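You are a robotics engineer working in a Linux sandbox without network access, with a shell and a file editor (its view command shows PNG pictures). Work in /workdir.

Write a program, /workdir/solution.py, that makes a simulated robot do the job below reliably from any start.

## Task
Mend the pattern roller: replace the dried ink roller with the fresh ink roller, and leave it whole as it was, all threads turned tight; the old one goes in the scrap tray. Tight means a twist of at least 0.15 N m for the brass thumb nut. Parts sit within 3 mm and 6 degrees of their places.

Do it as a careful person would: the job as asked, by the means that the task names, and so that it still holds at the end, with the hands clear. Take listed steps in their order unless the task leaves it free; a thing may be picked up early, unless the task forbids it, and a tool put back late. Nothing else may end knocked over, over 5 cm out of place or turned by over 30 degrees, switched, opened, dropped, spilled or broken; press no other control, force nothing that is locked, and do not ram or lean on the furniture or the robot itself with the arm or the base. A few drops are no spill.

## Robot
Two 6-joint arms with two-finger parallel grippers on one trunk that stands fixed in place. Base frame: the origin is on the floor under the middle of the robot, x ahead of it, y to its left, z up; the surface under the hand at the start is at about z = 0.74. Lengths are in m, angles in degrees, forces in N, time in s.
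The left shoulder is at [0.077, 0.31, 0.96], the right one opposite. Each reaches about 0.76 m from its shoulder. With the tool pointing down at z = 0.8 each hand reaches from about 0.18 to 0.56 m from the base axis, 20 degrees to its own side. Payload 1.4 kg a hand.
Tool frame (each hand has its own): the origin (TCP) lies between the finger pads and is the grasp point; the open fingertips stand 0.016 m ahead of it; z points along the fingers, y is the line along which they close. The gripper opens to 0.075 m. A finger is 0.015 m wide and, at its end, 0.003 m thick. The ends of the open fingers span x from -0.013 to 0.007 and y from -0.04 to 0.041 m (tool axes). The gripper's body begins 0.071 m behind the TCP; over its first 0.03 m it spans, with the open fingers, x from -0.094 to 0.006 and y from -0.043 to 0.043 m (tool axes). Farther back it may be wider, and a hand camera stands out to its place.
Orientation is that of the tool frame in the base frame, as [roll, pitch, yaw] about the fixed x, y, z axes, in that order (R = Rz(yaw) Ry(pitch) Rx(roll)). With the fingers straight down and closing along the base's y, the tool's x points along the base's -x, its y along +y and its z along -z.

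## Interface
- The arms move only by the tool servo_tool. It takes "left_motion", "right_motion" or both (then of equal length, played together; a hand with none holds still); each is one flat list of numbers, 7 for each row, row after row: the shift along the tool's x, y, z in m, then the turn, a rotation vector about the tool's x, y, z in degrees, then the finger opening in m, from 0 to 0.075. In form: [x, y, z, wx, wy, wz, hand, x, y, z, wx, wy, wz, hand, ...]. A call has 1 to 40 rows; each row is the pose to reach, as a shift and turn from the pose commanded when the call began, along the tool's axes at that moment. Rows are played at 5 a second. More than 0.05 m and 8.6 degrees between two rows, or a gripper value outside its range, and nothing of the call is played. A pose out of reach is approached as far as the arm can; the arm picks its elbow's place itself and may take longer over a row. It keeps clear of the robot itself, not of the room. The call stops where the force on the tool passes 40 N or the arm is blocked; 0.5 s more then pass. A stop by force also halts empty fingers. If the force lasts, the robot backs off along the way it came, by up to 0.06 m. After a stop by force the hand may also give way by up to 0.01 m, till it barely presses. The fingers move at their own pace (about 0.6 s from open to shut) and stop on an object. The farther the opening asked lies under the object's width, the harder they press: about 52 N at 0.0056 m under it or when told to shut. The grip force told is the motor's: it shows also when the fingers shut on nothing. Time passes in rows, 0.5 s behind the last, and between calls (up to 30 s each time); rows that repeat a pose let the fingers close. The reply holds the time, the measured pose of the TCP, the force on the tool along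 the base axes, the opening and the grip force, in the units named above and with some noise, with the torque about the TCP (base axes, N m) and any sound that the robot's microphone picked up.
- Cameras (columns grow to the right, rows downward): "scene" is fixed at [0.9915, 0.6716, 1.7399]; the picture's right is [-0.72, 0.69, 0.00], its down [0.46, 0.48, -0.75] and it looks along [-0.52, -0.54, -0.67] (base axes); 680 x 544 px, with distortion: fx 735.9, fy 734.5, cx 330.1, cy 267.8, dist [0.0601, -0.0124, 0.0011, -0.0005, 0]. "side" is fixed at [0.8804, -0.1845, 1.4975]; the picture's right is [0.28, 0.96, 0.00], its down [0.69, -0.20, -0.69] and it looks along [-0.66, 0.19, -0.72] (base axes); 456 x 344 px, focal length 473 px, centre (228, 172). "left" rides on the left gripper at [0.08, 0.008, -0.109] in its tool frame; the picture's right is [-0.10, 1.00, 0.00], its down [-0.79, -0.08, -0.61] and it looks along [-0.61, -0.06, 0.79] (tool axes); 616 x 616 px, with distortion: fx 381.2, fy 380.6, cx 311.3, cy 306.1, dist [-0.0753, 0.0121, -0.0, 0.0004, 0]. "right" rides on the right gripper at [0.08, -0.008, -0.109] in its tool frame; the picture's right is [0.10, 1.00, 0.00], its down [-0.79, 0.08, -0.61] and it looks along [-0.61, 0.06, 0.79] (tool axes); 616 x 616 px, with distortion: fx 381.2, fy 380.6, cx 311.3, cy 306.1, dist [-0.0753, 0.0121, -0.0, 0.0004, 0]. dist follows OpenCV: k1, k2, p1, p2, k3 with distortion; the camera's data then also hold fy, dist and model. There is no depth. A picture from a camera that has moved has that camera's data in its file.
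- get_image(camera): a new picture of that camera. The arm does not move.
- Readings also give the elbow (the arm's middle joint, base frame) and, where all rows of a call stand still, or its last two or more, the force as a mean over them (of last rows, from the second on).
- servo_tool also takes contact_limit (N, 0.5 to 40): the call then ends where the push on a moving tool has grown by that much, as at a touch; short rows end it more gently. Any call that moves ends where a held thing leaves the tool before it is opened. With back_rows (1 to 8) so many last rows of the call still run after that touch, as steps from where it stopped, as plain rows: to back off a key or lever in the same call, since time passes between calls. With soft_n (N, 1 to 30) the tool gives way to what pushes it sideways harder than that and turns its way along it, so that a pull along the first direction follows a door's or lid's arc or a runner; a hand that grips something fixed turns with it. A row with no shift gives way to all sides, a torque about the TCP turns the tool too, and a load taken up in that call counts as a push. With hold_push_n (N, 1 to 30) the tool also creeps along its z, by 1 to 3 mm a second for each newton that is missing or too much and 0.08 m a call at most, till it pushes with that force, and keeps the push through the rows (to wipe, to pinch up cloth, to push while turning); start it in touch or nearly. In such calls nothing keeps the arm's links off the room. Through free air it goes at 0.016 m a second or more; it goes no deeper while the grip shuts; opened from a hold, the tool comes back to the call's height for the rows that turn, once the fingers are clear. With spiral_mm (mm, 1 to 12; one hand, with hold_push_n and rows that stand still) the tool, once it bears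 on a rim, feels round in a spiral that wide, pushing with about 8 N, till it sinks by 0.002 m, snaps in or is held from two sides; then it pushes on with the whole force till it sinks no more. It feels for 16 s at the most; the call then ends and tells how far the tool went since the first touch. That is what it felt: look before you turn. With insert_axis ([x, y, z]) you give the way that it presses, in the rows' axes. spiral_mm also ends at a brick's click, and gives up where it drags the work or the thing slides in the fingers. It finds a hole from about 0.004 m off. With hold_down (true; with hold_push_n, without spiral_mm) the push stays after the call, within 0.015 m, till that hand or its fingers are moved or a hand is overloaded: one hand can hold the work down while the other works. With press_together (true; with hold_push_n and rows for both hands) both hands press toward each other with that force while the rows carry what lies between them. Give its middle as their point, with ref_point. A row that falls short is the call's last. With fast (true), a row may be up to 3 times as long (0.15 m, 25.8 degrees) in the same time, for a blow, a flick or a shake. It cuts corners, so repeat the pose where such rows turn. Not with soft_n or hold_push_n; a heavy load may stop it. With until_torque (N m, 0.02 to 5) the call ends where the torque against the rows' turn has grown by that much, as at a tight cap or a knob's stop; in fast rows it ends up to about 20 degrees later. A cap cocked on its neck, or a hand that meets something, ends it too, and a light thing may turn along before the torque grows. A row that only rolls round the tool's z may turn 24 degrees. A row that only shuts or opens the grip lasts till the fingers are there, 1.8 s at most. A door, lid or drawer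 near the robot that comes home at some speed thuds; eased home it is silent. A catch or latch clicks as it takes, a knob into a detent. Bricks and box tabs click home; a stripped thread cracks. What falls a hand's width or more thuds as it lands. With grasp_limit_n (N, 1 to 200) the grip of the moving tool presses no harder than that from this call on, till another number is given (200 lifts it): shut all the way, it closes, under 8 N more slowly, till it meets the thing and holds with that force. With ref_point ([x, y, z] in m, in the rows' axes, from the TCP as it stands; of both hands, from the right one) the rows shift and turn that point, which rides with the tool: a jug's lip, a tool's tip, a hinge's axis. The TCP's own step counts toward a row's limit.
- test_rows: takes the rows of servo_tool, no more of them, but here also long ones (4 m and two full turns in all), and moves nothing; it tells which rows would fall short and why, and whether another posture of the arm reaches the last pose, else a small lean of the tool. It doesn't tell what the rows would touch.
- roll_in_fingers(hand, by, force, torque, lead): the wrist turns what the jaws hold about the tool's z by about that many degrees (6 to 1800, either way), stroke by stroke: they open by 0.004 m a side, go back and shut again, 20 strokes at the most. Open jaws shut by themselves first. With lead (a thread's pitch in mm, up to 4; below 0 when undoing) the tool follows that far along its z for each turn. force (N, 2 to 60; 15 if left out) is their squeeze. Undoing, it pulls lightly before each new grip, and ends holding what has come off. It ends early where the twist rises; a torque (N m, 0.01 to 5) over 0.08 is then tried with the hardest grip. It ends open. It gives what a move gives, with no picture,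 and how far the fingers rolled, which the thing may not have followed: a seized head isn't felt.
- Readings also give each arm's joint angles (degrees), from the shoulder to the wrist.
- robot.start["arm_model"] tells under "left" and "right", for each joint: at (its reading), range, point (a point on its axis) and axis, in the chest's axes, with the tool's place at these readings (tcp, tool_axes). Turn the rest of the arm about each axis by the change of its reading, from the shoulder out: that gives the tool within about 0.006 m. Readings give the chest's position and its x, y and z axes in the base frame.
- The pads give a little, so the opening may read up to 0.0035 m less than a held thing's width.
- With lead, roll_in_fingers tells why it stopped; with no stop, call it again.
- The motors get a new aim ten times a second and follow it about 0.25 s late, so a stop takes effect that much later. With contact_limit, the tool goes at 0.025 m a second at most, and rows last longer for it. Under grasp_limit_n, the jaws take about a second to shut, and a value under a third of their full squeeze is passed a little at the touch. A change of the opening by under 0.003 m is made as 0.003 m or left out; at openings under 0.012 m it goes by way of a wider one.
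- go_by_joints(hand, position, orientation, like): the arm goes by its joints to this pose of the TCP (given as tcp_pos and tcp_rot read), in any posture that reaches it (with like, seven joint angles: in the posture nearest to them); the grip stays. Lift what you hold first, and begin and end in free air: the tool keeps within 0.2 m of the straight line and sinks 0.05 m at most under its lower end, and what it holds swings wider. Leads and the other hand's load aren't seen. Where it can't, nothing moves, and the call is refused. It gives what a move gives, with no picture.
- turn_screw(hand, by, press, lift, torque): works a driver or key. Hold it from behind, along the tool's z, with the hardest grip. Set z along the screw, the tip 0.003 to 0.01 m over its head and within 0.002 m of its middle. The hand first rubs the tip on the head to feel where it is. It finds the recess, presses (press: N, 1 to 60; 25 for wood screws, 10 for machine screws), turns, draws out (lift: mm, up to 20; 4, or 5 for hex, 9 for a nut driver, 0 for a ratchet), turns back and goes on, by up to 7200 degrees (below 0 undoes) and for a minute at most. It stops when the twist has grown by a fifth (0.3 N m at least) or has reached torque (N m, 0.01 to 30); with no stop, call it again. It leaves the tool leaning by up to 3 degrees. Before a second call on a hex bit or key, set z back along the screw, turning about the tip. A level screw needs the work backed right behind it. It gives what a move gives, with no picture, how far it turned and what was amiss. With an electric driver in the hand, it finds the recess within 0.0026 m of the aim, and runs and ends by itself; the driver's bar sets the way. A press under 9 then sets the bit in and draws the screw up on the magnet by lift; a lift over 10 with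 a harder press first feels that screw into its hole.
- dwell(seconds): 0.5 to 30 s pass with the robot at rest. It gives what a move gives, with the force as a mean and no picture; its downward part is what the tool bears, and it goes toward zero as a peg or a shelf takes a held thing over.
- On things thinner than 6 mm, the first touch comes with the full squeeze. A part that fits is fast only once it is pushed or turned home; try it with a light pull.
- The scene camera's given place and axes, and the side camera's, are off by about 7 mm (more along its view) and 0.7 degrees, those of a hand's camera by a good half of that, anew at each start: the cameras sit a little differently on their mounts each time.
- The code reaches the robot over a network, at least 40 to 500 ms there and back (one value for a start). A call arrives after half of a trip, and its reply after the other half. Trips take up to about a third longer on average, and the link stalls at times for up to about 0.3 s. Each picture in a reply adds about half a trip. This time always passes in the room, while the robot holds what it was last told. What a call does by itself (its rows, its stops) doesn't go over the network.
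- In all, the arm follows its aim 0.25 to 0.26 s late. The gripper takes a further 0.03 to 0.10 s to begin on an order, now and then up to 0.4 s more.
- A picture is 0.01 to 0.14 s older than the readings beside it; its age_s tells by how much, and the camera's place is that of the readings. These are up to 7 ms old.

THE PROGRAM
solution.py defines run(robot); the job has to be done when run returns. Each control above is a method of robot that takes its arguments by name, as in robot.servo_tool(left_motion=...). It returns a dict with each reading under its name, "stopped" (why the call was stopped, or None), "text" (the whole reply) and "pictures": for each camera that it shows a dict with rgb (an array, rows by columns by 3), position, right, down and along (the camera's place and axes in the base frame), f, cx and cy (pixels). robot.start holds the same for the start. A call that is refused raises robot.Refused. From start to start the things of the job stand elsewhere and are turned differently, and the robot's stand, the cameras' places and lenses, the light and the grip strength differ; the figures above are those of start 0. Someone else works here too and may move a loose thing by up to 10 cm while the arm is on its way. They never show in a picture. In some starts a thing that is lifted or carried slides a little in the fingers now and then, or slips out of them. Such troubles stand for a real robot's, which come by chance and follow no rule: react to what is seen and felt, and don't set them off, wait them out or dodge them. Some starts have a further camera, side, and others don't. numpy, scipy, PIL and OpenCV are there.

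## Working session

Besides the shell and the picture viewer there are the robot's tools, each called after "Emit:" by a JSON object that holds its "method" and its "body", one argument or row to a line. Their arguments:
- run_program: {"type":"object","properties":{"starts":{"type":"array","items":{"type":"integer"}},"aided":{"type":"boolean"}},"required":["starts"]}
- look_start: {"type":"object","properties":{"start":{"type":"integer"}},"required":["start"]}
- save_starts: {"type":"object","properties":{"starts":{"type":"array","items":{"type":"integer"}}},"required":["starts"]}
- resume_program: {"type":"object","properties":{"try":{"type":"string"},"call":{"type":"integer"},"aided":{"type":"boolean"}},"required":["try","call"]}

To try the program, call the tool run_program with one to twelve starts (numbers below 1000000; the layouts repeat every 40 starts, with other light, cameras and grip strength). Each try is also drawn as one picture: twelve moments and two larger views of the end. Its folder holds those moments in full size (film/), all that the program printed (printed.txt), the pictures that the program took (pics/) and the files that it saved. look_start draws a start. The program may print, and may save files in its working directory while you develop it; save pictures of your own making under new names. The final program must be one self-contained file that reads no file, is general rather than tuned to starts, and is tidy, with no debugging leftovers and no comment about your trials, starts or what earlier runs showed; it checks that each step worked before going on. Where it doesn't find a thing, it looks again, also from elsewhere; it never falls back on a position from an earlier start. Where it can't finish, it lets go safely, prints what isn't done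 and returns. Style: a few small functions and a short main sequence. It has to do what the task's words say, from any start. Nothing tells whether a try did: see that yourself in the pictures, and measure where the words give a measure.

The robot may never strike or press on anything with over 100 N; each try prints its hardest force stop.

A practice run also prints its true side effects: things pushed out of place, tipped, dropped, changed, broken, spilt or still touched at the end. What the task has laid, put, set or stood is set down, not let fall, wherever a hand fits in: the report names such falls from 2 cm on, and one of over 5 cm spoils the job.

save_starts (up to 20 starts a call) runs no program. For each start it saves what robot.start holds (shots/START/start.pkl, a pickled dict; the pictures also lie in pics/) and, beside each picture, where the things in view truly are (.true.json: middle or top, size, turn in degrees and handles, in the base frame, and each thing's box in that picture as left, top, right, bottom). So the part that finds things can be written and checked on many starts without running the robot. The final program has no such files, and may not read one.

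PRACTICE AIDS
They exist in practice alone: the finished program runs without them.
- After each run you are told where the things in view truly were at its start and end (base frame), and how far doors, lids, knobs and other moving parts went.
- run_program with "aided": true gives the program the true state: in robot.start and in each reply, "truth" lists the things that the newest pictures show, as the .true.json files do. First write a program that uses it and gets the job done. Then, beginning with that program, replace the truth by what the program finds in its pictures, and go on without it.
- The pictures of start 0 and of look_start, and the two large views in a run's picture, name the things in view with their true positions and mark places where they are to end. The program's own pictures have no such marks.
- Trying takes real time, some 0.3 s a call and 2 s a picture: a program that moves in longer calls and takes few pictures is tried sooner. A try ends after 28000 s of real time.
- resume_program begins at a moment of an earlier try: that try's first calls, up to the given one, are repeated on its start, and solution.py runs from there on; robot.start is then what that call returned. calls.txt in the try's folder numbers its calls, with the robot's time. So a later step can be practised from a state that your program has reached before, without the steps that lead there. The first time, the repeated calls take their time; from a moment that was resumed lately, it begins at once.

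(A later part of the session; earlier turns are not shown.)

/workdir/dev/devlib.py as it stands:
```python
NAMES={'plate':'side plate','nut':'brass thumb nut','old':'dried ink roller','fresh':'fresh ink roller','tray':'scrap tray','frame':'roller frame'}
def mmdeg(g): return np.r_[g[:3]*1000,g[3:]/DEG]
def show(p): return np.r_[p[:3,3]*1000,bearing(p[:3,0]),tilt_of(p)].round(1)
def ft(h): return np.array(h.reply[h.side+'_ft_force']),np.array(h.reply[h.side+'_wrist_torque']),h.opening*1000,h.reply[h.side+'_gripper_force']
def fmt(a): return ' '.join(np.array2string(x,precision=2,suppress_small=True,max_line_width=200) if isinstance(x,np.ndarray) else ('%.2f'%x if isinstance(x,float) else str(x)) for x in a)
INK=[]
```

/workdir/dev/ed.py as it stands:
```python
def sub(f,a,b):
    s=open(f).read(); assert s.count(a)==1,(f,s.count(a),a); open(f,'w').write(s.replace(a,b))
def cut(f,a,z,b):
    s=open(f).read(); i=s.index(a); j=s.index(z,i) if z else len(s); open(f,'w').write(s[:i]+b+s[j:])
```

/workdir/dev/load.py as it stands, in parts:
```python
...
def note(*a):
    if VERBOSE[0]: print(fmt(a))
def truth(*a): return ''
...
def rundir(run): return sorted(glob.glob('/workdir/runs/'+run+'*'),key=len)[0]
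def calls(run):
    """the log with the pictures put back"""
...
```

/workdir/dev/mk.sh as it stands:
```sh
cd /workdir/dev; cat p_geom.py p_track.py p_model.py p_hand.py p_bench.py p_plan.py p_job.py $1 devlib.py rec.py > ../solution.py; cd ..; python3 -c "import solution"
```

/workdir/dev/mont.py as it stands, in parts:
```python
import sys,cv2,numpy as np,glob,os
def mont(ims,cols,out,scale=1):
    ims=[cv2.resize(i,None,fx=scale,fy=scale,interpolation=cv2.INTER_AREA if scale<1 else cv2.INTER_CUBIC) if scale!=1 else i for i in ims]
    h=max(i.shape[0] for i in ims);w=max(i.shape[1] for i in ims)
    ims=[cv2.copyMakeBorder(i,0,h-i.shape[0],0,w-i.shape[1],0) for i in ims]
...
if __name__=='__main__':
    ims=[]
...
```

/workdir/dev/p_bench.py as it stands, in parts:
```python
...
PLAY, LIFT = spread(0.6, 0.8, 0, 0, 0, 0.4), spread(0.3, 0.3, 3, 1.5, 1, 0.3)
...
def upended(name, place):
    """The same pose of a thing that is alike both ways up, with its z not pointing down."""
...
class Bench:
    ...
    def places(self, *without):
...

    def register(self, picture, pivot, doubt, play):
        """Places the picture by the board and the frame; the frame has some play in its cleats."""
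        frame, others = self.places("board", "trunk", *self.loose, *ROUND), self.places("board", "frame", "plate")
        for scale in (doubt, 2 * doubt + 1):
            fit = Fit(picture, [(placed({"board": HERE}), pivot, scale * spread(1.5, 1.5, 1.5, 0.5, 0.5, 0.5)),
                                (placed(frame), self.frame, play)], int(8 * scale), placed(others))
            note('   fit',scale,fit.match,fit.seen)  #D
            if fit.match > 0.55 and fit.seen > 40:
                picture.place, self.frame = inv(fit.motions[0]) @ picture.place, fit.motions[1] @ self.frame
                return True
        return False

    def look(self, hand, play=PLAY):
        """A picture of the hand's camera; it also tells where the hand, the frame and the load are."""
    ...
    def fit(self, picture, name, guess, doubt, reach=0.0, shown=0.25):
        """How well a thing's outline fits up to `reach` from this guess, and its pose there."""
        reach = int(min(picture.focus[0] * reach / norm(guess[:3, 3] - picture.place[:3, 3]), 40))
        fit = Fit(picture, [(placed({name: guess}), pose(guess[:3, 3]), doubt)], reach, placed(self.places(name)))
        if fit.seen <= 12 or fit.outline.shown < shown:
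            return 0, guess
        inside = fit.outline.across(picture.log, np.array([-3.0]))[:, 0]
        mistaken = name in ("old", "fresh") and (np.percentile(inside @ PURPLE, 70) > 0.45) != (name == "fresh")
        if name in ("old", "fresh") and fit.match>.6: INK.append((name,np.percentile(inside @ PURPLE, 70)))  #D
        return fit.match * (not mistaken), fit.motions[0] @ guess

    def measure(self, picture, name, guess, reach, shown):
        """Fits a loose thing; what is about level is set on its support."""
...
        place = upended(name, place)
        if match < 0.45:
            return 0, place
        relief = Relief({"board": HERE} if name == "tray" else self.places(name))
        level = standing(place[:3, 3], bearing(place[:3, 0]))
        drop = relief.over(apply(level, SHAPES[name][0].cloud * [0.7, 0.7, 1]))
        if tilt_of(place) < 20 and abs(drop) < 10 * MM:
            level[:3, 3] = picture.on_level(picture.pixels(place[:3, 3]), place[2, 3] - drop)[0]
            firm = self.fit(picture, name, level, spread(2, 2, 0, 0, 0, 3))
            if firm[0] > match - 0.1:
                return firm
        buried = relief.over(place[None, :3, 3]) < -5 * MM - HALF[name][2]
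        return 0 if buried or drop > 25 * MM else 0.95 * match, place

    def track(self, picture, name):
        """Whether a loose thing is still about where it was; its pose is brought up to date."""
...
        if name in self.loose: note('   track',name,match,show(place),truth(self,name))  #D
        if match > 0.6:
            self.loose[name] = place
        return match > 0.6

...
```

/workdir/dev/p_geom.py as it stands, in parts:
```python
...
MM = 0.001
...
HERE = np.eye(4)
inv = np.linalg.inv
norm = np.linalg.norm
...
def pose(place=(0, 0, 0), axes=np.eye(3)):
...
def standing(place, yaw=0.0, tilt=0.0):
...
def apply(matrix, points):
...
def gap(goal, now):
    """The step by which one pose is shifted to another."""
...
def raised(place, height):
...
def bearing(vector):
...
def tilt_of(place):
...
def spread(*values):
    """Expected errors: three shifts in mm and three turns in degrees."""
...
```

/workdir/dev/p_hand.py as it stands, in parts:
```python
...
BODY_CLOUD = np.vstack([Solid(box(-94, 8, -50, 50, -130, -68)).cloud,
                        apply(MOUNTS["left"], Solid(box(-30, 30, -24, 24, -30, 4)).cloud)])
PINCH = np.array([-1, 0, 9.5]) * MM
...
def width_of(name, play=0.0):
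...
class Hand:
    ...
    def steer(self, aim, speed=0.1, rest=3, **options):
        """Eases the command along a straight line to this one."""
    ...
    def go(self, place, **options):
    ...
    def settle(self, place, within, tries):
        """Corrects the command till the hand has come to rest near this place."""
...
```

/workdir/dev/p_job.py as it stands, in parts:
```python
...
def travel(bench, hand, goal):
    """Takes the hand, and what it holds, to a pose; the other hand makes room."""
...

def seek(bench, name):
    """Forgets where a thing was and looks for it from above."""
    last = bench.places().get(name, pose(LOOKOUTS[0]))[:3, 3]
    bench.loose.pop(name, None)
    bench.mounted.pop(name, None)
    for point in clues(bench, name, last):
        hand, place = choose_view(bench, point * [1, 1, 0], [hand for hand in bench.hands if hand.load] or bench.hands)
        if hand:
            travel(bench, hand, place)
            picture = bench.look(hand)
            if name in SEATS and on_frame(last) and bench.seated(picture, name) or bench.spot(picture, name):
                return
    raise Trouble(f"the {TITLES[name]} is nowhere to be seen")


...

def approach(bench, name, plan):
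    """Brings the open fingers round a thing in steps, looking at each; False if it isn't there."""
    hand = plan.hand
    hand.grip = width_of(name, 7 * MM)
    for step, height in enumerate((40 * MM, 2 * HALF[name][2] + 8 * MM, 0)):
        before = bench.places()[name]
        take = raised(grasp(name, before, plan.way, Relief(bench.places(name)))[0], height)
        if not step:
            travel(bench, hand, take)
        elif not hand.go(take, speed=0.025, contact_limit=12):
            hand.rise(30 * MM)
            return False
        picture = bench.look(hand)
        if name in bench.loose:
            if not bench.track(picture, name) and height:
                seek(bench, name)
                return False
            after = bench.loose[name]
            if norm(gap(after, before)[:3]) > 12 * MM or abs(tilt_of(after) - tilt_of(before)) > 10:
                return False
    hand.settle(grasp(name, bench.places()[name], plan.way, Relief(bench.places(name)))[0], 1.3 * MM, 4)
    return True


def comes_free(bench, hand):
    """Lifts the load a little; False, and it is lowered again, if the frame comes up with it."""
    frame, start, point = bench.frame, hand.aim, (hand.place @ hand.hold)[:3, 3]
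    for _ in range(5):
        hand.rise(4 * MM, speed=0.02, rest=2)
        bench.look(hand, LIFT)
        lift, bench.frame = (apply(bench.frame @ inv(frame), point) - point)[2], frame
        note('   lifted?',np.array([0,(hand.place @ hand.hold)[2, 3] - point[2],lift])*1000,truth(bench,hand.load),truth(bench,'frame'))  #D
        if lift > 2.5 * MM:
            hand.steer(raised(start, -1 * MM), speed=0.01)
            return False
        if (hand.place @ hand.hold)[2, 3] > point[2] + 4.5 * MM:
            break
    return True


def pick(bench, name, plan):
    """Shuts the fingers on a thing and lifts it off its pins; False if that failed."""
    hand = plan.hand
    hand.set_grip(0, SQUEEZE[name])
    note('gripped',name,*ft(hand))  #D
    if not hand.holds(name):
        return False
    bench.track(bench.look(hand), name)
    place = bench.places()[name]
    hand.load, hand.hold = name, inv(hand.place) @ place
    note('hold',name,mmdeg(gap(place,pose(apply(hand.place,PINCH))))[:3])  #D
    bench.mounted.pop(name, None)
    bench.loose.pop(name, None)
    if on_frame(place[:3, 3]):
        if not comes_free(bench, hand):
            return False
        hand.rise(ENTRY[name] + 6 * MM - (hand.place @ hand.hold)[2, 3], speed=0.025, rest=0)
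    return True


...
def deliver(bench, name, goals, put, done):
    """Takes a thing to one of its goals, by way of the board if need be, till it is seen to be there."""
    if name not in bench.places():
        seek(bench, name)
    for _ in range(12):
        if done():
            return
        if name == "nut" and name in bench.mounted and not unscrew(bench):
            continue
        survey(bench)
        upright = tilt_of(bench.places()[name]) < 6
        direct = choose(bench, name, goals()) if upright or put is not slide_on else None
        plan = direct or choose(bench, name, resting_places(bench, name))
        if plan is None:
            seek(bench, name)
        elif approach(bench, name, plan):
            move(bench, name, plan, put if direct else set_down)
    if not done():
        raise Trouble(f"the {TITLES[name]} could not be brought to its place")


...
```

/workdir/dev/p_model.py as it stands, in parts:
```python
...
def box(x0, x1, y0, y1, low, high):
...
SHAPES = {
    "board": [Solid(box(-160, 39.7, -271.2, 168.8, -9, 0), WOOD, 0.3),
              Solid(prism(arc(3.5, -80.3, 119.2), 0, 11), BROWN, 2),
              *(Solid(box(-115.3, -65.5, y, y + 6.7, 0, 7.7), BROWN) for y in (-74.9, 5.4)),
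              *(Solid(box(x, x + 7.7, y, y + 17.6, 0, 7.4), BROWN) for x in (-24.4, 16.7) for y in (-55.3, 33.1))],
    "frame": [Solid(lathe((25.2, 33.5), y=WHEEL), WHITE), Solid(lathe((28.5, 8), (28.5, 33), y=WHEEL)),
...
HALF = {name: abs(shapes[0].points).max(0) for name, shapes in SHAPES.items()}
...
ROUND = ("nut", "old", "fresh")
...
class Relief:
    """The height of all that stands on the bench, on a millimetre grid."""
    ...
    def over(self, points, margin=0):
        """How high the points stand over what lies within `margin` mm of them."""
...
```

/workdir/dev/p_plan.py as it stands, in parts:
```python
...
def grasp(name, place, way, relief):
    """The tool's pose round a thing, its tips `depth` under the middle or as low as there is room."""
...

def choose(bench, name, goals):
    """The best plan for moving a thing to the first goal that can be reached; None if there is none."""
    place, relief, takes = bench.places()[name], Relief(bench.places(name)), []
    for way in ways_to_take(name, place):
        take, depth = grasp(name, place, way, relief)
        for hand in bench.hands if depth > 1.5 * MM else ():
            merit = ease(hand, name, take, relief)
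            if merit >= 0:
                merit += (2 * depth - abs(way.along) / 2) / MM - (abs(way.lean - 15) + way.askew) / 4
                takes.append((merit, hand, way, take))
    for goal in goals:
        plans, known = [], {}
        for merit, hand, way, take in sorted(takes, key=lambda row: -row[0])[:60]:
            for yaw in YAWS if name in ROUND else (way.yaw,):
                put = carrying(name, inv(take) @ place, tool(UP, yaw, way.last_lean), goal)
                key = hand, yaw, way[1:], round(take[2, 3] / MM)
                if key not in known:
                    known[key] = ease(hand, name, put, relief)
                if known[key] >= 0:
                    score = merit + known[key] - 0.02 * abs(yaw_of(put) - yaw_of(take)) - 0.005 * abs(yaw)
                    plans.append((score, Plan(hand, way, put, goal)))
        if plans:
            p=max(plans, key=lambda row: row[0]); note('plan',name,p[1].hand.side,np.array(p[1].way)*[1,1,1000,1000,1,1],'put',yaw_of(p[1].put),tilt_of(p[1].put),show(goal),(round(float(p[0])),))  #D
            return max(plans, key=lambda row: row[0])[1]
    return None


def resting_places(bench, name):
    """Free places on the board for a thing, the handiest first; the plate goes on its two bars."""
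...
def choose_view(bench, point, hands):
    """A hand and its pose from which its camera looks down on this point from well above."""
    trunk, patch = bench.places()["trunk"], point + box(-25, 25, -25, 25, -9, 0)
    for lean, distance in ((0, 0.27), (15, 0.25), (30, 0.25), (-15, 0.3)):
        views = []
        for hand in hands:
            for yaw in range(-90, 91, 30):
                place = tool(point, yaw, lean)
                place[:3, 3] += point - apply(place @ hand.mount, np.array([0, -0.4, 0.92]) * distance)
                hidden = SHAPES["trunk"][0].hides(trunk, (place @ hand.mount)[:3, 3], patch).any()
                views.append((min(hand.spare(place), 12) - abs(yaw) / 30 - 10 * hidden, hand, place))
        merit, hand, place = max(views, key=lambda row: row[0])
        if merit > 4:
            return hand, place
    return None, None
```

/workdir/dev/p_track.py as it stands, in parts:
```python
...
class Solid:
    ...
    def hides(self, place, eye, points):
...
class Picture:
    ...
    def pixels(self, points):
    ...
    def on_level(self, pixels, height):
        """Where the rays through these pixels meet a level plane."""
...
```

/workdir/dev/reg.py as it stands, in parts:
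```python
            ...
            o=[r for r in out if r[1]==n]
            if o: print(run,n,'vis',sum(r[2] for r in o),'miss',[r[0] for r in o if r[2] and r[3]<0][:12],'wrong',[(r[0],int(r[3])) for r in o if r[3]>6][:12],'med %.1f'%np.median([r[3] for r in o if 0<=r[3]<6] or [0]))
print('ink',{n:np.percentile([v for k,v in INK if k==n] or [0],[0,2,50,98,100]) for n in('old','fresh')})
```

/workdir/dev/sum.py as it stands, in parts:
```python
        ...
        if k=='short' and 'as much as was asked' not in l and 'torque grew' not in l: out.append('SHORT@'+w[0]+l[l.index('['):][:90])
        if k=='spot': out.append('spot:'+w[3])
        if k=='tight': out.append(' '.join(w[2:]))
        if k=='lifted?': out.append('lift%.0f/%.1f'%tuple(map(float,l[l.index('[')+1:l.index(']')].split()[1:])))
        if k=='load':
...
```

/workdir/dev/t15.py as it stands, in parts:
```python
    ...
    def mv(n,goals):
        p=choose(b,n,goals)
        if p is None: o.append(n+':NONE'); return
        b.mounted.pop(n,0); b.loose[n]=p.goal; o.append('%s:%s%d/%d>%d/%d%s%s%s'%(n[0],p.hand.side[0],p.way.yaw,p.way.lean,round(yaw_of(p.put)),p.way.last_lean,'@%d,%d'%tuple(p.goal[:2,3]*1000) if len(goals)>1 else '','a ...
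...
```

```bash
cd /workdir; grep -v -e '   fit' -e 'track tray' runs/017_start23/notes.txt | awk '$1>=193 && $1<=331' | sed -e 's/frame \[.*//' | cut -c1-150 | head -120
```

```text
193 386s    track fresh 0.84 [-182.3  155.7   10.4    0.4   87.7] T(-186,155,6 89/90)
193 386s plan fresh left [  3.19 -28.     7.     0.    36.    24.69] put -50.00 36.00 [-60.   70.   12.7   0.    0. ] (32,)
198 401s look left [-13.9   17.81  -5.24   2.    -1.43  -2.87] pinch [-181.07  153.9    52.41] 
198 401s    track fresh 0.70 [-187.3  153.8   -3.2   -1.    87.9] T(-186,155,6 89/90)
199 401s    track fresh 0 [-187.3  153.8   -3.2   -1.    87.9] T(-186,155,6 89/90)
199 401s plan fresh left [ -1.05 -28.     7.     0.    36.    23.91] put -50.00 36.00 [-60.   70.   12.7   0.    0. ] (22,)
203 409s look left [-13.4   18.45  -5.08   2.01  -1.49  -2.64] pinch [-185.85  153.47   39.86] 
203 409s    track fresh 0.85 [-186.9  153.7   -3.3   -0.8   86.6] T(-186,155,6 89/90)
205 412s look left [-13.5   18.76  -5.09   2.03  -1.47  -2.59] pinch [-186.56  153.98   33.55] 
205 412s    track fresh 0.94 [-187.   153.8   -3.2   -0.8   86.9] T(-186,155,6 89/90)
207 416s look left [-11.84  19.83  -4.57   2.04  -1.56  -2.43] pinch [-184.4   154.46    1.68] 
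207 416s    track fresh 0.73 [-186.4  154.     4.4    0.    88. ] T(-186,155,6 89/90)
211 423s gripped fresh [-0.5 -0.2  0.9] [0.04 0.01 0.01] 27.60 17.20
212 423s look left [-11.86  19.83  -4.58   2.05  -1.56  -2.49] pinch [-185.67  153.84    4.65] 
212 423s    track fresh 0.53 [-186.2  150.5    3.9   -4.5   86. ] T(-186,155,5 90/90)
212 423s hold fresh [-0.76  0.11 -0.3 ]
214 430s SOUND heard thud
214 430s    short ['stopped in row 9 (left hand): the held thing left the tool; the commanded pose is now the measured one'] [-0.3  0.  -0.8] [-0.02  
214 430s SLIP fresh T(-188,130,6 90/90)
217 434s look left [-12.03  20.88  -2.68   1.35  -1.3   -2.99] pinch [-127.43  115.12  159.36] 
217 434s    track fresh 0 [-117.3  114.1  126.5  -28.6   57.2] T(-188,130,6 90/90)
219 437s look left [-14.77  19.35  -1.6    1.53  -1.2   -2.78] pinch [-114.04  113.51  151.  ] 
219 437s    spot fresh 0.61 [-189.3  129.9    0.3    0.5   88.9] T(-188,130,6 90/90)
220 437s    track fresh 0.86 [-193.2  130.     1.9    1.5   87.7] T(-188,130,6 90/90)
220 437s plan fresh left [  0.49 -28.     7.     0.    36.    24.9 ] put -50.00 36.00 [-60.   70.   12.7   0.    0. ] (25,)
223 446s look left [-14.81  19.35  -1.61   1.4   -1.19  -2.24] pinch [-189.65  130.31   42.31] 
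223 446s    track fresh 0.93 [-189.9  129.7   -0.2    1.    87.7] T(-188,130,6 90/90)
225 448s look left [-13.07  19.33  -1.14   1.54  -1.4   -2.79] pinch [-188.7   130.24   35.28] 
225 448s    track fresh 0.95 [-188.5  129.5    0.4    0.9   87.5] T(-188,130,6 90/90)
227 452s look left [-13.53  19.33  -1.29   1.54  -1.37  -2.79] pinch [-188.92  130.1     2.46] 
227 452s    track fresh 0.91 [-190.8  128.9    9.2 -179.2   87.1] T(-188,130,6 90/90)
232 464s gripped fresh [ 0.9  0.2 -1.1] [0.03 0.   0.01] 0.00 31.00
235 468s look left [-15.2   20.96   2.96   1.35  -1.37  -2.75] pinch [-192.26  129.33  138.01] 
235 468s    track fresh 0.95 [-191.2  132.4    2.9 -179.8   90. ] T(-188,130,6 90/90)
236 468s    track fresh 0.86 [-192.   130.2    3.2    1.5   88. ] T(-188,130,6 90/90)
236 468s plan fresh left [ 0.21  0.    7.    0.    0.   90.  ] put -10.00 0.00 [-60.   70.   12.7   0.    0. ] (16,)
239 476s BLIND left [-15.2   20.96   2.96   1.35  -1.37  -2.75] pinch [-191.45  131.69   42.66] 
239 476s    track fresh 0 [-191.2  132.4    2.9 -179.8   90. ] T(-188,130,6 90/90)
240 476s    spot fresh 0.82 [-183.4  131.    11.7    5.6   87.7] T(-188,130,6 90/90)
242 482s    short ["row 11 (row 11: the arm would meet the robot's body; short by 0.004 m and 7.0 degrees)"] [-0.2 -0.4 -0.2] [0.03 0.   0.01] 42.90 0
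243 483s    short ["row 2 (row 2: the arm would meet the robot's body; short by 0.002 m and 3.0 degrees)"] [-1.3  1.5 -0.7] [-0.02  0.    0.04] 42.90 
244 483s look left [-12.84  20.46   0.98   2.15  -1.52  -2.2 ] pinch [-185.01  154.21  130.36] 
248 489s look left [-14.33  18.07  -3.02   1.49  -1.22  -2.88] pinch [-45.34  -4.27 147.18] 
251 498s look right [-16.95  15.09  -0.87   1.43   1.13  -3.14] pinch [ -44.17 -157.71  145.24] 
254 507s look left [-13.59  19.94  -2.04   1.37  -0.95  -2.71] pinch [-44.67 160.87 151.85] 
257 516s look right [-18.96  11.88  -2.56   0.01   1.67  -3.33] pinch [-181.49  -92.78  141.61] 
260 528s look left [-10.55  18.14  -0.71   1.38  -1.75  -2.62] pinch [-178.08   81.96  152.49] 
260 528s    spot fresh 0.70 [-190.5  129.6    0.6  179.7   85.2] T(-188,130,6 90/90)
261 528s    track fresh 0.86 [-193.3  129.9    1.9    1.8   89.5] T(-188,130,6 90/90)
261 528s plan fresh left [ -0.26 -28.     7.     0.    36.    30.76] put -50.00 36.00 [-60.   70.   12.7   0.    0. ] (23,)
263 537s    short ["row 5 (row 5: the arm would meet the robot's body; short by 0.008 m and 0.0 degrees)"] [-1.3  0.   1.4] [ 0.01 -0.01  0.  ] 42.90 
264 537s look left [-14.09  18.16  -1.38   1.44  -0.86  -3.03] pinch [-194.38  129.58  106.9 ] 
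264 537s    track fresh 0.91 [-189.3  129.7   -4.9    0.6   88.6] T(-188,130,6 90/90)
266 544s look left [-14.24  18.16  -1.42   1.24  -0.84  -2.28] pinch [-188.9   129.22   34.36] 
266 544s    track fresh 0.95 [-189.9  128.     0.1    1.6   87.7] T(-188,130,6 90/90)
268 548s look left [-12.71  18.15  -0.92   1.35  -0.93  -2.62] pinch [-188.69  127.35    3.03] 
268 548s    track fresh 0.79 [-190.2  127.4    9.2  178.5   89.7] T(-188,130,6 90/90)
273 560s gripped fresh [ 0.3  0.3 -0.9] [0.03 0.04 0.  ] 0.00 34.00
276 564s look left [-13.93  21.06   2.52   1.07  -0.83  -2.84] pinch [-190.62  131.    136.07] 
276 564s    track fresh 0.62 [-191.2  131.7    8.1   -0.1   87.8] T(-188,130,6 90/90)
277 564s    track fresh 0.90 [-188.5  130.6    6.6    2.1   87.5] T(-188,130,6 90/90)
277 564s plan fresh left [-0.12  0.    7.    0.    0.   90.  ] put -10.00 0.00 [-60.   70.   12.7   0.    0. ] (17,)
280 571s BLIND left [-13.93  21.06   2.52   1.07  -0.83  -2.84] pinch [-191.55  130.31   46.82] 
280 571s    track fresh 0 [-191.2  131.7    8.1   -0.1   87.8] T(-188,130,6 90/90)
281 571s    spot fresh 0.90 [-183.9  130.9   10.8    6.6   86.8] T(-188,130,6 90/90)
283 578s    short ["row 11 (row 11: the arm would meet the robot's body; short by 0.004 m and 7.0 degrees)"] [ 0.7 -0.4  0. ] [0.02 0.03 0.  ] 42.90 0
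284 579s    short ["row 2 (row 2: the arm would meet the robot's body; short by 0.002 m and 4.0 degrees)"] [ 0.3  0.7 -1.1] [0.02 0.04 0.  ] 42.90 0.1
285 579s look left [-12.53  20.28   1.01   2.13  -1.43  -2.18] pinch [-185.96  152.28  130.31] 
286 579s    spot fresh 0.65 [-184.   126.9   10.3   -0.9   84.3] T(-188,130,6 90/90)
288 582s    short ["row 3 (row 3: the arm would meet the robot's body; short by 0.004 m and 7.0 degrees)"] [-0.2 -0.3 -1.9] [ 0.   -0.01 -0.01] 42.90 
289 584s    short ["row 2 (row 2: the arm would meet the robot's body; short by 0.003 m and 4.0 degrees)"] [ 0.6  0.3 -0.9] [-0.01  0.02  0.  ] 42.90 
290 584s look left [-12.07  20.45  -0.04   2.07  -1.53  -2.08] pinch [-185.07  151.61  131.47] 
293 589s look left [-14.04  18.15  -2.98   1.49  -1.16  -2.86] pinch [-47.19  -2.21 148.22] 
296 598s look right [-17.13  15.08  -0.83   1.47   1.22  -3.11] pinch [ -44.95 -155.28  147.08] 
299 606s look left [-13.6   19.52  -2.18   1.35  -0.9   -2.76] pinch [-45.26 160.34 152.52] 
302 616s look right [-18.91  11.91  -2.69  -0.1    1.63  -3.35] pinch [-182.13  -92.27  141.48] 
305 628s look left [-10.36  18.24  -0.57   1.29  -1.65  -2.62] pinch [-178.53   85.53  153.83] 
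305 628s    spot fresh 0.67 [-190.1  129.3   -0.1 -179.4   88.3] T(-188,130,6 90/90)
306 628s    track fresh 0.88 [-193.8  129.6    1.5    2.6   89. ] T(-188,130,6 90/90)
306 628s plan fresh left [  0.57 -28.     7.     0.    36.    27.74] put -50.00 36.00 [-60.   70.   12.7   0.    0. ] (24,)
308 637s    short ["row 5 (row 5: the arm would meet the robot's body; short by 0.007 m and 0.0 degrees)"] [-0.7 -0.3  1.2] [ 0.02 -0.01  0.  ] 42.90 
309 637s look left [-13.33  18.25  -1.12   1.34  -0.88  -2.97] pinch [-193.51  130.15  110.76] 
309 637s    track fresh 0.81 [-189.1  129.6   -4.7    0.1   87.2] T(-188,130,6 90/90)
310 639s    short ["row 3 (row 3: the arm would meet the robot's body; short by 0.003 m and 0.0 degrees)"] [0.2 0.3 1. ] [ 0.03 -0.05 -0.07] 42.90 0.1
312 641s    track fresh 0.86 [-196.5  129.4   -1.3    1.7   87.3] T(-188,130,6 90/90)
312 641s plan fresh left [  0.14 -28.     7.     0.    36.    23.19] put -50.00 36.00 [-60.   70.   12.7   0.    0. ] (17,)
315 648s look left [-12.65  18.26  -0.95   1.31  -0.97  -2.84] pinch [-187.96  128.9    40.  ] 
315 648s    track fresh 0.95 [-188.3  128.2    0.1   -0.    87.5] T(-188,130,6 90/90)
317 650s look left [-12.71  18.26  -0.97   1.31  -0.96  -2.83] pinch [-187.62  128.4    33.59] 
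317 650s    track fresh 0.95 [-188.3  128.     0.4    0.5   87.4] T(-188,130,6 90/90)
319 654s look left [-12.4   18.26  -0.87   1.27  -0.98  -2.69] pinch [-188.85  128.48    2.71] 
319 654s    track fresh 0.87 [-190.1  127.6    9.1 -179.5   89.2] T(-188,130,6 90/90)
324 663s gripped fresh [ 1.2 -0.5 -0.2] [-0.01 -0.03  0.01] 28.20 17.40
325 663s look left [-13.09  18.26  -1.09   1.25  -0.93  -2.65] pinch [-190.55  127.05    9.15] 
325 663s    track fresh 0 [-190.1  127.6    9.1 -179.5   89.2] T(-188,130,5 91/90)
325 663s hold fresh [ 0.46  0.6  -0.09]
329 675s    load fresh 0.53 0.54 88 [-0.41 -0.29  0.35  0.17 -1.85 -0.32] tilt 26.98
329 675s look left [-11.41  19.03  -2.22   2.27  -2.05  -1.68] pinch [-59.17  70.71  39.78] 
331 679s    short ["stopped in row 7 (left hand): the force on the tool changed by as much as was asked; the commanded pose now lies on the row's line
331 679s down [-59.9  70.   17.9 -49.6  26.9] 0.88 T(-61,70,18 124/26)
```

```bash
cd /workdir; grep -v -e '   fit' -e 'track tray' runs/017_start23/notes.txt | awk '$1>=112 && $1<=133' | sed -e 's/frame \[.*//' | cut -c1-150;  grep -v -e '   fit' -e 'track tray' runs/017_start15/notes.txt | awk '$1>=130 && $1<=142' | sed -e 's/frame \[.*//' | cut -c1-150; cd dev; S=1.2 python3 vw.py 017_start31 148 150
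```

```text
113 256s look left [-13.9   18.6   -2.88   2.04  -1.06  -2.41] pinch [ -1.34 -44.76  76.2 ] 
115 259s look left [-14.2   18.04  -2.63   2.04  -1.28  -2.49] pinch [ -0.81 -45.23  58.87] 
116 262s gripped nut [0.6 0.  1.6] [0.02 0.   0.  ] 22.50 21.10
117 262s look left [-14.    18.47  -3.04   1.99  -1.29  -2.42] pinch [ -0.49 -45.08  57.76] 
117 262s hold nut [-0.39 -0.03 -4.58]
119 265s    load nut 0.99 0.99 77 [-0.    0.08 -0.12 -0.01  0.08  0.01] tilt 0.08
119 265s look left [-14.44  18.66  -3.52   2.2   -1.34  -2.39] pinch [ -0.93 -44.85  58.78] 
119 265s    lifted? [0.   1.14 0.25] T(-1,-44,54 94/0) T(-1,-48,26 -90/0)
121 267s    load nut 0.94 0.99 81 [ 1.92  0.15  2.01 -0.06  2.15  0.02] tilt 2.35
121 267s look left [-13.97  18.81  -3.33   2.16  -1.41  -2.29] pinch [ -1.37 -44.5   63.07] 
121 267s    lifted? [0.   3.01 0.31] T(0,-44,53 95/0) T(-1,-48,26 -90/0)
123 269s    load nut 0.94 1.00 85 [-1.35 -0.17  2.19  0.06 -1.29 -0.04] tilt 1.09
123 269s look left [-14.22  18.87  -3.54   2.24  -1.36  -2.3 ] pinch [ -0.84 -45.01  67.05] 
123 269s    lifted? [0.   5.19 0.3 ] T(0,-45,57 95/0) T(-1,-48,26 -90/0)
128 277s    load nut 0.99 0.98 85 [-0.1   0.02  0.12 -0.01  0.08  0.  ] tilt 0.08
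128 277s look left [-12.55  19.19  -4.16   2.13  -1.6   -2.29] pinch [ -48.91 -110.14   39.21] 
130 282s    short ["stopped in row 8 (left hand): the force on the tool changed by as much as was asked; the commanded pose now lies on the row's line
130 282s down [ -50.2 -109.4    5.9  -20.1    0.2] 0.83 T(-49,-109,5 75/0)
133 286s look left [-13.04  19.02  -5.02   2.13  -1.57  -2.27] pinch [ -49.9  -109.51   45.96] 
133 286s    track nut 0.96 [ -49.4 -109.5    5.   -78.9    0. ] T(-49,-109,5 75/0)
132 287s gripped nut [-3.7  2.3 -0.2] [-0.01 -0.02 -0.02] 23.00 21.00
133 287s look left [-14.46   9.97  -2.17   0.08   1.98   1.28] pinch [ -0.17 -44.04  57.79] 
133 287s hold nut [ 0.79  0.3  -4.78]
135 289s    load nut 0.97 0.99 74 [-1.64 -0.52 -1.34  0.06 -1.4   0.  ] tilt 1.60
135 289s look left [-14.19   9.68  -2.85   0.32   1.6    1.5 ] pinch [  1.2  -45.18  60.95] 
135 289s    lifted? [ 0.    4.9  -0.17] T(2,-45,59 -70/0) T(1,-49,26 -89/0)
140 296s    load nut 0.93 0.91 71 [-0.13  0.04 -0.26  0.12  0.14 -0.03] tilt 0.28
140 296s look left [-14.21   9.66  -2.25   0.7    1.93   1.61] pinch [ -52.64 -109.78   35.41] 
142 301s    short ["stopped in row 7 (left hand): the force on the tool changed by as much as was asked; the commanded pose now lies on the row's line
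142 301s down [ -51.2 -110.9    6.5    0.6    0.2] 1.51 T(-51,-109,6 -70/1)Traceback (most recent call last):
  File "/workdir/dev/vw.py", line 19, in <module>
    cv2.imwrite('/workdir/v/m.png',np.vstack([np.hstack(ims[i:i+2]) for i in range(0,len(ims),2)]))
                                   ~~~~~~~~~^^^^^^^^^^^^^^^^^^^^^^^^^^^^^^^^^^^^^^^^^^^^^^^^^^^^^^
    return _nx.concatenate(arrs, 0, dtype=dtype, casting=casting)
           ~~~~~~~~~~~~~~~^^^^^^^^^^^^^^^^^^^^^^^^^^^^^^^^^^^^^^^
ValueError: need at least one array to concatenate
```

```bash
cd /workdir/dev; python3 - <<'EOF'
from ed import *
f='p_bench.py'
cut(f,'    def measure','    def track','''    def measure(self, picture, name, guess, reach, shown):
        """Fits a loose thing and sets it on its support, level or on its side where it is nearly so."""
        match, place = self.fit(picture, name, guess, spread(6, 6, 4, 8, 8, 10), reach, shown)
        if match < 0.45:
            return 0, place
        place, relief = upended(name, place), Relief({"board": HERE} if name == "tray" else self.places(name))
        middle, tilt = place[:3, 3], tilt_of(place)
        rests = [(standing(middle, bearing(place[:3, 0])), 0)] * (tilt < 20)
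        rests += [(standing(middle, bearing(place[:3, 2]), 90), 0)] * (tilt > 75 and name in ROUND) + [(place, 2)]
        for rest, sway in rests:
            drop = relief.over(middle + (apply(rest, SHAPES[name][0].cloud) - middle) * [0.7, 0.7, 1])
            if abs(drop) < 13 * MM:
                rest = pose(picture.on_level(picture.pixels(middle), middle[2] - drop)[0], rest[:3, :3])
                firm, rest = self.fit(picture, name, rest, spread(2, 2, 0, sway, sway, 3))
                if firm > match - (0.25 if sway else 0.12):
                    return max(firm, 0.95 * match), upended(name, rest)
        buried = relief.over(middle[None]) < -5 * MM - HALF[name][2]
        return 0 if buried or drop > 25 * MM else 0.9 * match, place

''')
sub(f,'''    def register(''','''    def hidden(self, hand, place, points):
        """Whether the robot's trunk hides any of these points from the hand's camera at this pose."""
        return SHAPES["trunk"][0].hides(self.places()["trunk"], (place @ hand.mount)[:3, 3], points).any()

    def register(''')
sub('p_hand.py','box(-30, 30, -24, 24, -30, 4)','box(-24, 24, -24, 24, -26, 4)')
f='p_plan.py'
sub(f,'''    trunk, patch = bench.places()["trunk"], point + box(-25, 25, -25, 25, -9, 0)
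''','')
sub(f,'''SHAPES["trunk"][0].hides(trunk, (place @ hand.mount)[:3, 3], patch).any()''','''bench.hidden(hand, place, point + box(-25, 25, -25, 25, -9, 0)) or (place @ hand.mount)[0, 3] < trunk''' if 0 else '''bench.hidden(hand, place, point + box(-25, 25, -25, 25, -9, 0))''')
sub(f,'''def choose(bench, name, goals):
    """The best plan for moving a thing to the first goal that can be reached; None if there is none."""''','''def choose(bench, name, goals, tried):
    """The best plan for moving a thing to the first goal within reach, or None; plans like those tried count less."""''')
sub(f,'''            if merit >= 0:
''','''            if merit >= 0 and not bench.hidden(hand, raised(take, 40 * MM), place[None, :3, 3]):
                merit -= 4 * sum(old.hand is hand and old.way.lean == way.lean and abs(old.way.yaw - way.yaw) < 30
                                 for old in tried)
''')
f='p_job.py'
cut(f,'def approach','def comes_free','''def approach(bench, name, plan):
    """Brings the open fingers round a thing in steps, looking at each; False if it isn't as planned."""
    hand, relief = plan.hand, Relief(bench.places(name))
    hand.grip = width_of(name, 7 * MM)
    take = grasp(name, bench.places()[name], plan.way, relief)[0]
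    travel(bench, hand, raised(take, 40 * MM))
    for height in (2 * HALF[name][2] + 8 * MM, 0, None):
        before, picture = bench.places()[name], bench.look(hand)
        if name in bench.loose and not bench.track(picture, name) and height is not None:
            seek(bench, name)
            return False
        after = bench.places()[name]
        take, depth = grasp(name, after, plan.way, relief)
        if norm(gap(after, before)[:3]) > 15 * MM or abs(tilt_of(after) - tilt_of(before)) > 10 or depth < 0:
            return False
        if height is not None and not hand.go(raised(take, height), speed=0.025, contact_limit=12):
            hand.rise(30 * MM)
            return False
    hand.settle(take, 1.3 * MM, 4)
    return True


''')
cut(f,'def comes_free','def pick','''def comes_free(bench, hand):
    """Lifts the load a little; False, and it is lowered again, if the frame comes up with it."""
    frame, start, point, heights = bench.frame, hand.aim, inv(bench.frame) @ hand.place @ hand.hold, []
    for _ in range(6):
        bench.look(hand, LIFT)
        heights.append([(hand.place @ hand.hold)[2, 3], (bench.frame @ point)[2, 3]])
        rise, lift = np.subtract(heights[-1], heights[0])
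        note('   lifted?',np.array([0,rise,lift])*1000,truth(bench,hand.load),truth(bench,'frame'))  #D
        if rise > 3.5 * MM:
            break
        hand.rise(4 * MM, speed=0.02, rest=2)
    bench.frame, free = frame, lift < max(rise / 2, 1.5 * MM)
    if not free:
        hand.steer(raised(start, -1 * MM), speed=0.01)
    return free


''')
sub(f,'''    for _ in range(12):
        if done():
            return
''','''    tried = []
    for _ in range(15):
        if done():
            return
''')
sub(f,'choose(bench, name, goals())','choose(bench, name, goals(), tried)')
sub(f,'choose(bench, name, resting_places(bench, name))','choose(bench, name, resting_places(bench, name), tried)')
sub(f,'''            seek(bench, name)
        elif approach(bench, name, plan):
''','''            seek(bench, name)
            continue
        tried.append(plan)
        if approach(bench, name, plan):
''')
sub('t15.py','choose(b,n,goals)','choose(b,n,goals,[])')
sub('sum.py',"if k=='lifted?': out.append(","if k=='lifted?' and float(l[l.index('[')+1:l.index(']')].split()[1])>3.5: out.append(")
sub('sum.py',"if k=='spot': out","if k=='down' and float(w[-3] if 'T(' in l else w[-1])>3: out.append('high')\n        if k=='gripped' and float(w[-2])<20: out.append('EMPTY')\n        if k=='spot': out")
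EOF
export OMP_NUM_THREADS=1 OPENBLAS_NUM_THREADS=1
time (python3 reg.py track 017_start23 017_start27 016_start35 >o1 & python3 reg.py track 017_start31 017_start15 016_start18 >o2; wait; cat o1 o2)
```

```text
Traceback (most recent call last):
  File "/workdir/dev/reg.py", line 36, in <module>
    else: ok=b.track(pic,n)
             ~~~~~~~^^^^^^^
  File "p_bench.py", line 119, in track
    match, place = self.measure(picture, name, self.loose[name], 8 * MM, 0.25) if name in self.loose else (0, None)
                   ~~~~~~~~~~~~^^^^^^^^^^^^^^^^^^^^^^^^^^^^^^^^^^^^^^^^^^^^^^^
  File "p_bench.py", line 105, in measure
    rests = [(standing(middle, bearing(place[:3, 0])), 0)] * (tilt < 20)
            ~~~~~~~~~~~~~~~~~~~~~~~~~~~~~~~~~~~~~~~~~~~~~~~^~~~~~~~~~~~~
TypeError: can't multiply sequence by non-int of type 'numpy.bool'
Traceback (most recent call last):
  File "/workdir/dev/reg.py", line 36, in <module>
    else: ok=b.track(pic,n)
             ~~~~~~~^^^^^^^
  File "p_bench.py", line 119, in track
    match, place = self.measure(picture, name, self.loose[name], 8 * MM, 0.25) if name in self.loose else (0, None)
                   ~~~~~~~~~~~~^^^^^^^^^^^^^^^^^^^^^^^^^^^^^^^^^^^^^^^^^^^^^^^
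  File "p_bench.py", line 105, in measure
    rests = [(standing(middle, bearing(place[:3, 0])), 0)] * (tilt < 20)
            ~~~~~~~~~~~~~~~~~~~~~~~~~~~~~~~~~~~~~~~~~~~~~~~^~~~~~~~~~~~~
TypeError: can't multiply sequence by non-int of type 'numpy.bool'

real	0m8.122s
user	0m14.643s
sys	0m0.369s
```

```bash
cd /workdir/dev; python3 - <<'EOF'
from ed import *
f='p_bench.py'
cut(f,'        middle, tilt = place','            drop =','''        middle, rests = place[:3, 3], [(place, 2)]
        if tilt_of(place) < 20:
            rests.insert(0, (standing(middle, bearing(place[:3, 0])), 0))
        if tilt_of(place) > 75 and name in ROUND:
            rests.insert(0, (standing(middle, bearing(place[:3, 2]), 90), 0))
        for rest, sway in rests:
''')
sub('reg.py',"'med %.1f'%np.median([r[3] for r in o if 0<=r[3]<6] or [0]))","'med/90%',np.percentile([r[3] for r in o if 0<=r[3]<6] or [0],[50,90]).round(1))")
EOF
export OMP_NUM_THREADS=1 OPENBLAS_NUM_THREADS=1
time (python3 reg.py track 017_start23 017_start27 016_start35 >o1 & python3 reg.py track 017_start31 017_start15 016_start18 >o2; wait; cat o1 o2)
```

```text
017_start23 nut vis 23 miss [] wrong [(417, 6)] med/90% [0.6 1.1]
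017_start23 plate vis 35 miss [] wrong [] med/90% [2.1 2.5]
017_start23 old vis 12 miss [329, 334] wrong [] med/90% [1.5 2.9]
017_start23 fresh vis 31 miss [212, 239, 280, 359] wrong [] med/90% [2.1 3.6]
017_start23 tray vis 15 miss [] wrong [(329, 8), (334, 6)] med/90% [3.7 4.8]
017_start27 nut vis 9 miss [] wrong [(316, 6)] med/90% [0.7 0.9]
017_start27 plate vis 29 miss [] wrong [] med/90% [1.5 1.7]
017_start27 old vis 6 miss [] wrong [] med/90% [1. 5.]
017_start27 fresh vis 9 miss [218, 266] wrong [] med/90% [1.2 3.3]
017_start27 tray vis 9 miss [271] wrong [] med/90% [3.4 4.1]
016_start35 nut vis 15 miss [] wrong [(350, 7)] med/90% [1.4 2.1]
016_start35 plate vis 33 miss [] wrong [] med/90% [2.  2.1]
016_start35 old vis 8 miss [306] wrong [] med/90% [2.6 4.7]
016_start35 fresh vis 12 miss [299] wrong [] med/90% [1.6 2.9]
016_start35 tray vis 15 miss [203] wrong [(334, 6)] med/90% [4.8 5.3]
ink {'old': array([0.01, 0.01, 0.05, 0.11, 0.11]), 'fresh': array([0.52, 0.56, 0.79, 1.32, 1.36])}
017_start31 nut vis 11 miss [] wrong [(322, 6)] med/90% [0.5 1.2]
017_start31 plate vis 25 miss [] wrong [] med/90% [2.5 2.7]
017_start31 old vis 9 miss [271] wrong [] med/90% [2.6 4.5]
017_start31 fresh vis 12 miss [10, 184, 228, 266] wrong [] med/90% [0.7 1.3]
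017_start31 tray vis 12 miss [] wrong [] med/90% [3.7 4.7]
017_start15 nut vis 11 miss [] wrong [(320, 7)] med/90% [1.1 1.5]
017_start15 plate vis 24 miss [] wrong [] med/90% [2.1 2.2]
017_start15 old vis 9 miss [] wrong [] med/90% [2.7 4.3]
017_start15 fresh vis 9 miss [227, 263] wrong [] med/90% [1.4 1.8]
017_start15 tray vis 12 miss [] wrong [] med/90% [3.5 5.7]
016_start18 nut vis 14 miss [] wrong [] med/90% [1.1 1.7]
016_start18 plate vis 21 miss [] wrong [] med/90% [2.3 2.6]
016_start18 old vis 17 miss [250] wrong [] med/90% [4.8 5.1]
016_start18 fresh vis 51 miss [122, 124, 126, 131, 136, 159, 193, 243] wrong [(164, 6)] med/90% [1.9 3.1]
016_start18 tray vis 25 miss [159, 250] wrong [(164, 9)] med/90% [3.9 4.1]
ink {'old': array([-0.04, -0.04, -0.  ,  0.05,  0.05]), 'fresh': array([0.25, 0.34, 0.67, 0.95, 0.99])}
real	1m44.279s
user	3m19.930s
sys	0m2.247s
```

```bash
cd /workdir/dev; sed -i 's/70) > 0.45) != (name/70) > 0.25) != (name/' p_bench.py; grep -A3 gripped.fresh ../runs/017_start{27,15}/notes.txt | grep -v fit | cut -c1-170; python3 - <<'EOF'
from load import *
L=calls('017_start27'); K=pickle.load(open(rundir('017_start27')+'/kept.pkl','rb'))
print([ (k['call'],k['load']) for k in K if 200<k['call']<270])
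EOF
S=1.1 python3 vw.py 017_start27 218 266 243 223
```

```text
../runs/017_start27/notes.txt:217 402s gripped fresh [ 0.1 -0.8 -0.1] [ 0.    0.   -0.02] 27.70 15.60
../runs/017_start27/notes.txt-218 402s look left [ 5.74  8.84 -2.69  0.4  -1.7  -4.85] pinch [-187.3    72.77    4.96] frame [ 0.14 -0.25 -0.22]
../runs/017_start27/notes.txt-218 402s    track fresh 0.52 [-186.3   73.4    1.7    0.7   85.7] T(-187,76,5 -94/90)
--
../runs/017_start27/notes.txt:239 440s gripped fresh [0.  0.2 0.1] [-0.02 -0.01 -0.03] 28.10 16.90
../runs/017_start27/notes.txt-240 440s look left [ 9.18  7.89  0.06  0.88 -1.79 -5.66] pinch [-68.58  71.75  15.24] frame [ 0.39 -1.03 -0.37]
../runs/017_start27/notes.txt-240 440s    track fresh 0.94 [-68.7  70.9  12.7  26.3   0. ] T(-69,72,13 -83/180)
--
../runs/017_start15/notes.txt:226 447s gripped fresh [-1.7 -0.6  0.3] [0.   0.   0.01] 27.40 18.10
../runs/017_start15/notes.txt-227 447s look left [-14.25   8.33  -0.55  -0.06   2.18   1.18] pinch [-60.81 198.25   9.45] frame [-0.3   0.67  1.03]
../runs/017_start15/notes.txt-227 447s    track fresh 0 [-60.7 197.6   5.8  96.5  88.4] T(-61,197,6 6/90)
--
../runs/017_start15/notes.txt:250 488s gripped fresh [-0.3 -0.6 -0.1] [ 0.01 -0.02 -0.02] 28.30 18.70
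../runs/017_start15/notes.txt-251 488s look left [-15.13  10.19  -1.4    0.8    1.75   1.41] pinch [-63.88  61.97  16.38] frame [ 0.02 -0.49  0.4 ]
../runs/017_start15/notes.txt-251 488s    track fresh 0.93 [-63.9  61.   12.7  92.9   0. ] T(-63,62,14 -55/0)
[(203, None), (208, None), (210, None), (212, None), (218, None), (221, 'fresh'), (226, None), (229, None), (233, None), (235, None), (237, None), (240, None), (243, 'fresh'), (245, 'fresh'), (247, 'fresh'), (249, 'fresh'), (251, 'fresh'), (254, 'fresh'), (256, 'fresh'), (258, 'fresh'), (261, 'fresh'), (263, 'fresh'), (266, None)]
```

View /workdir/v/m.png

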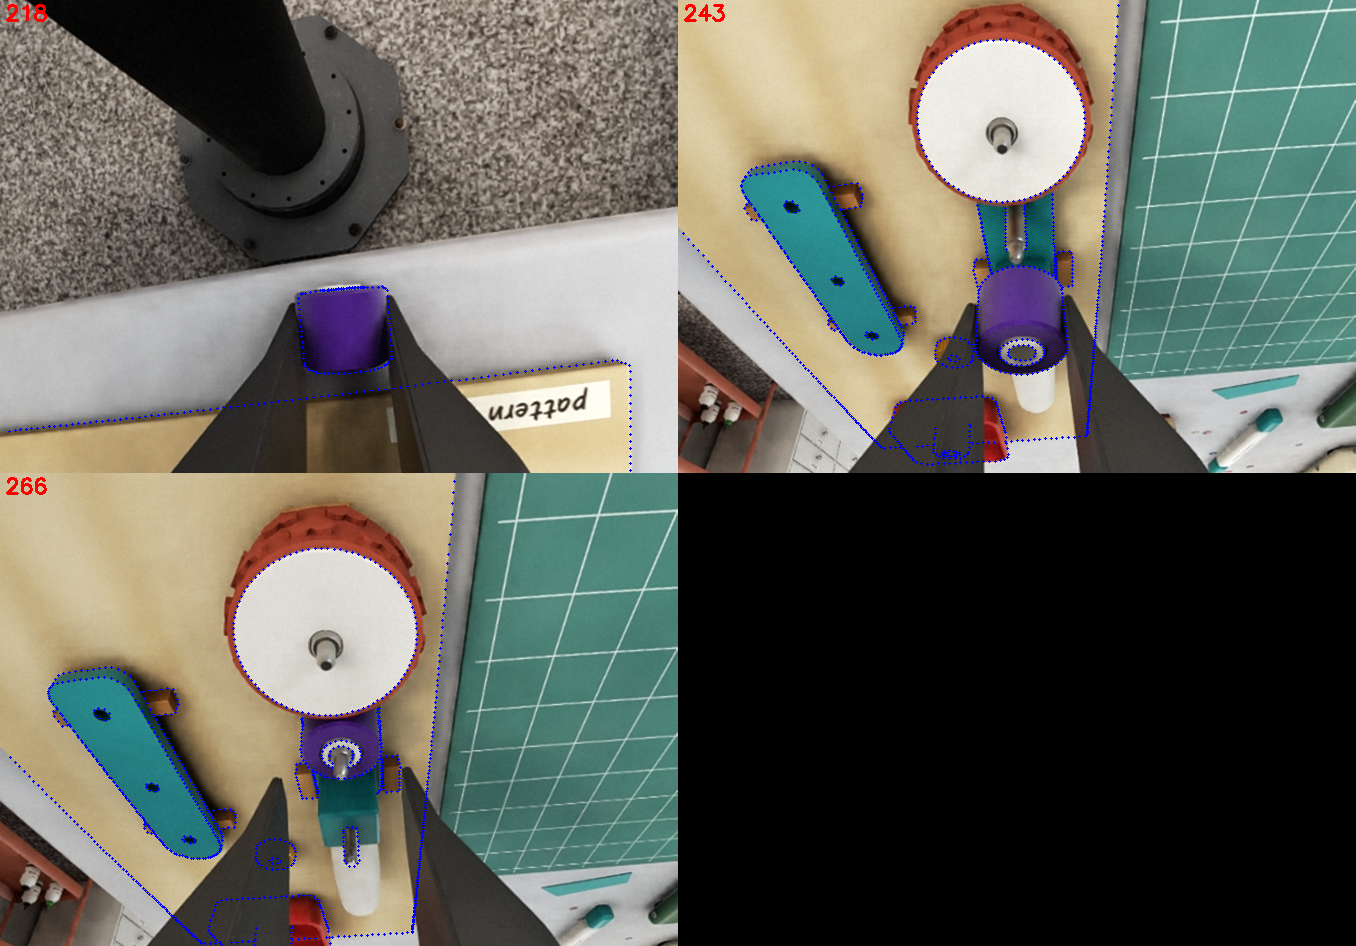

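```bash
cd /workdir; sh dev/mk.sh
```

```text
(no output)
```

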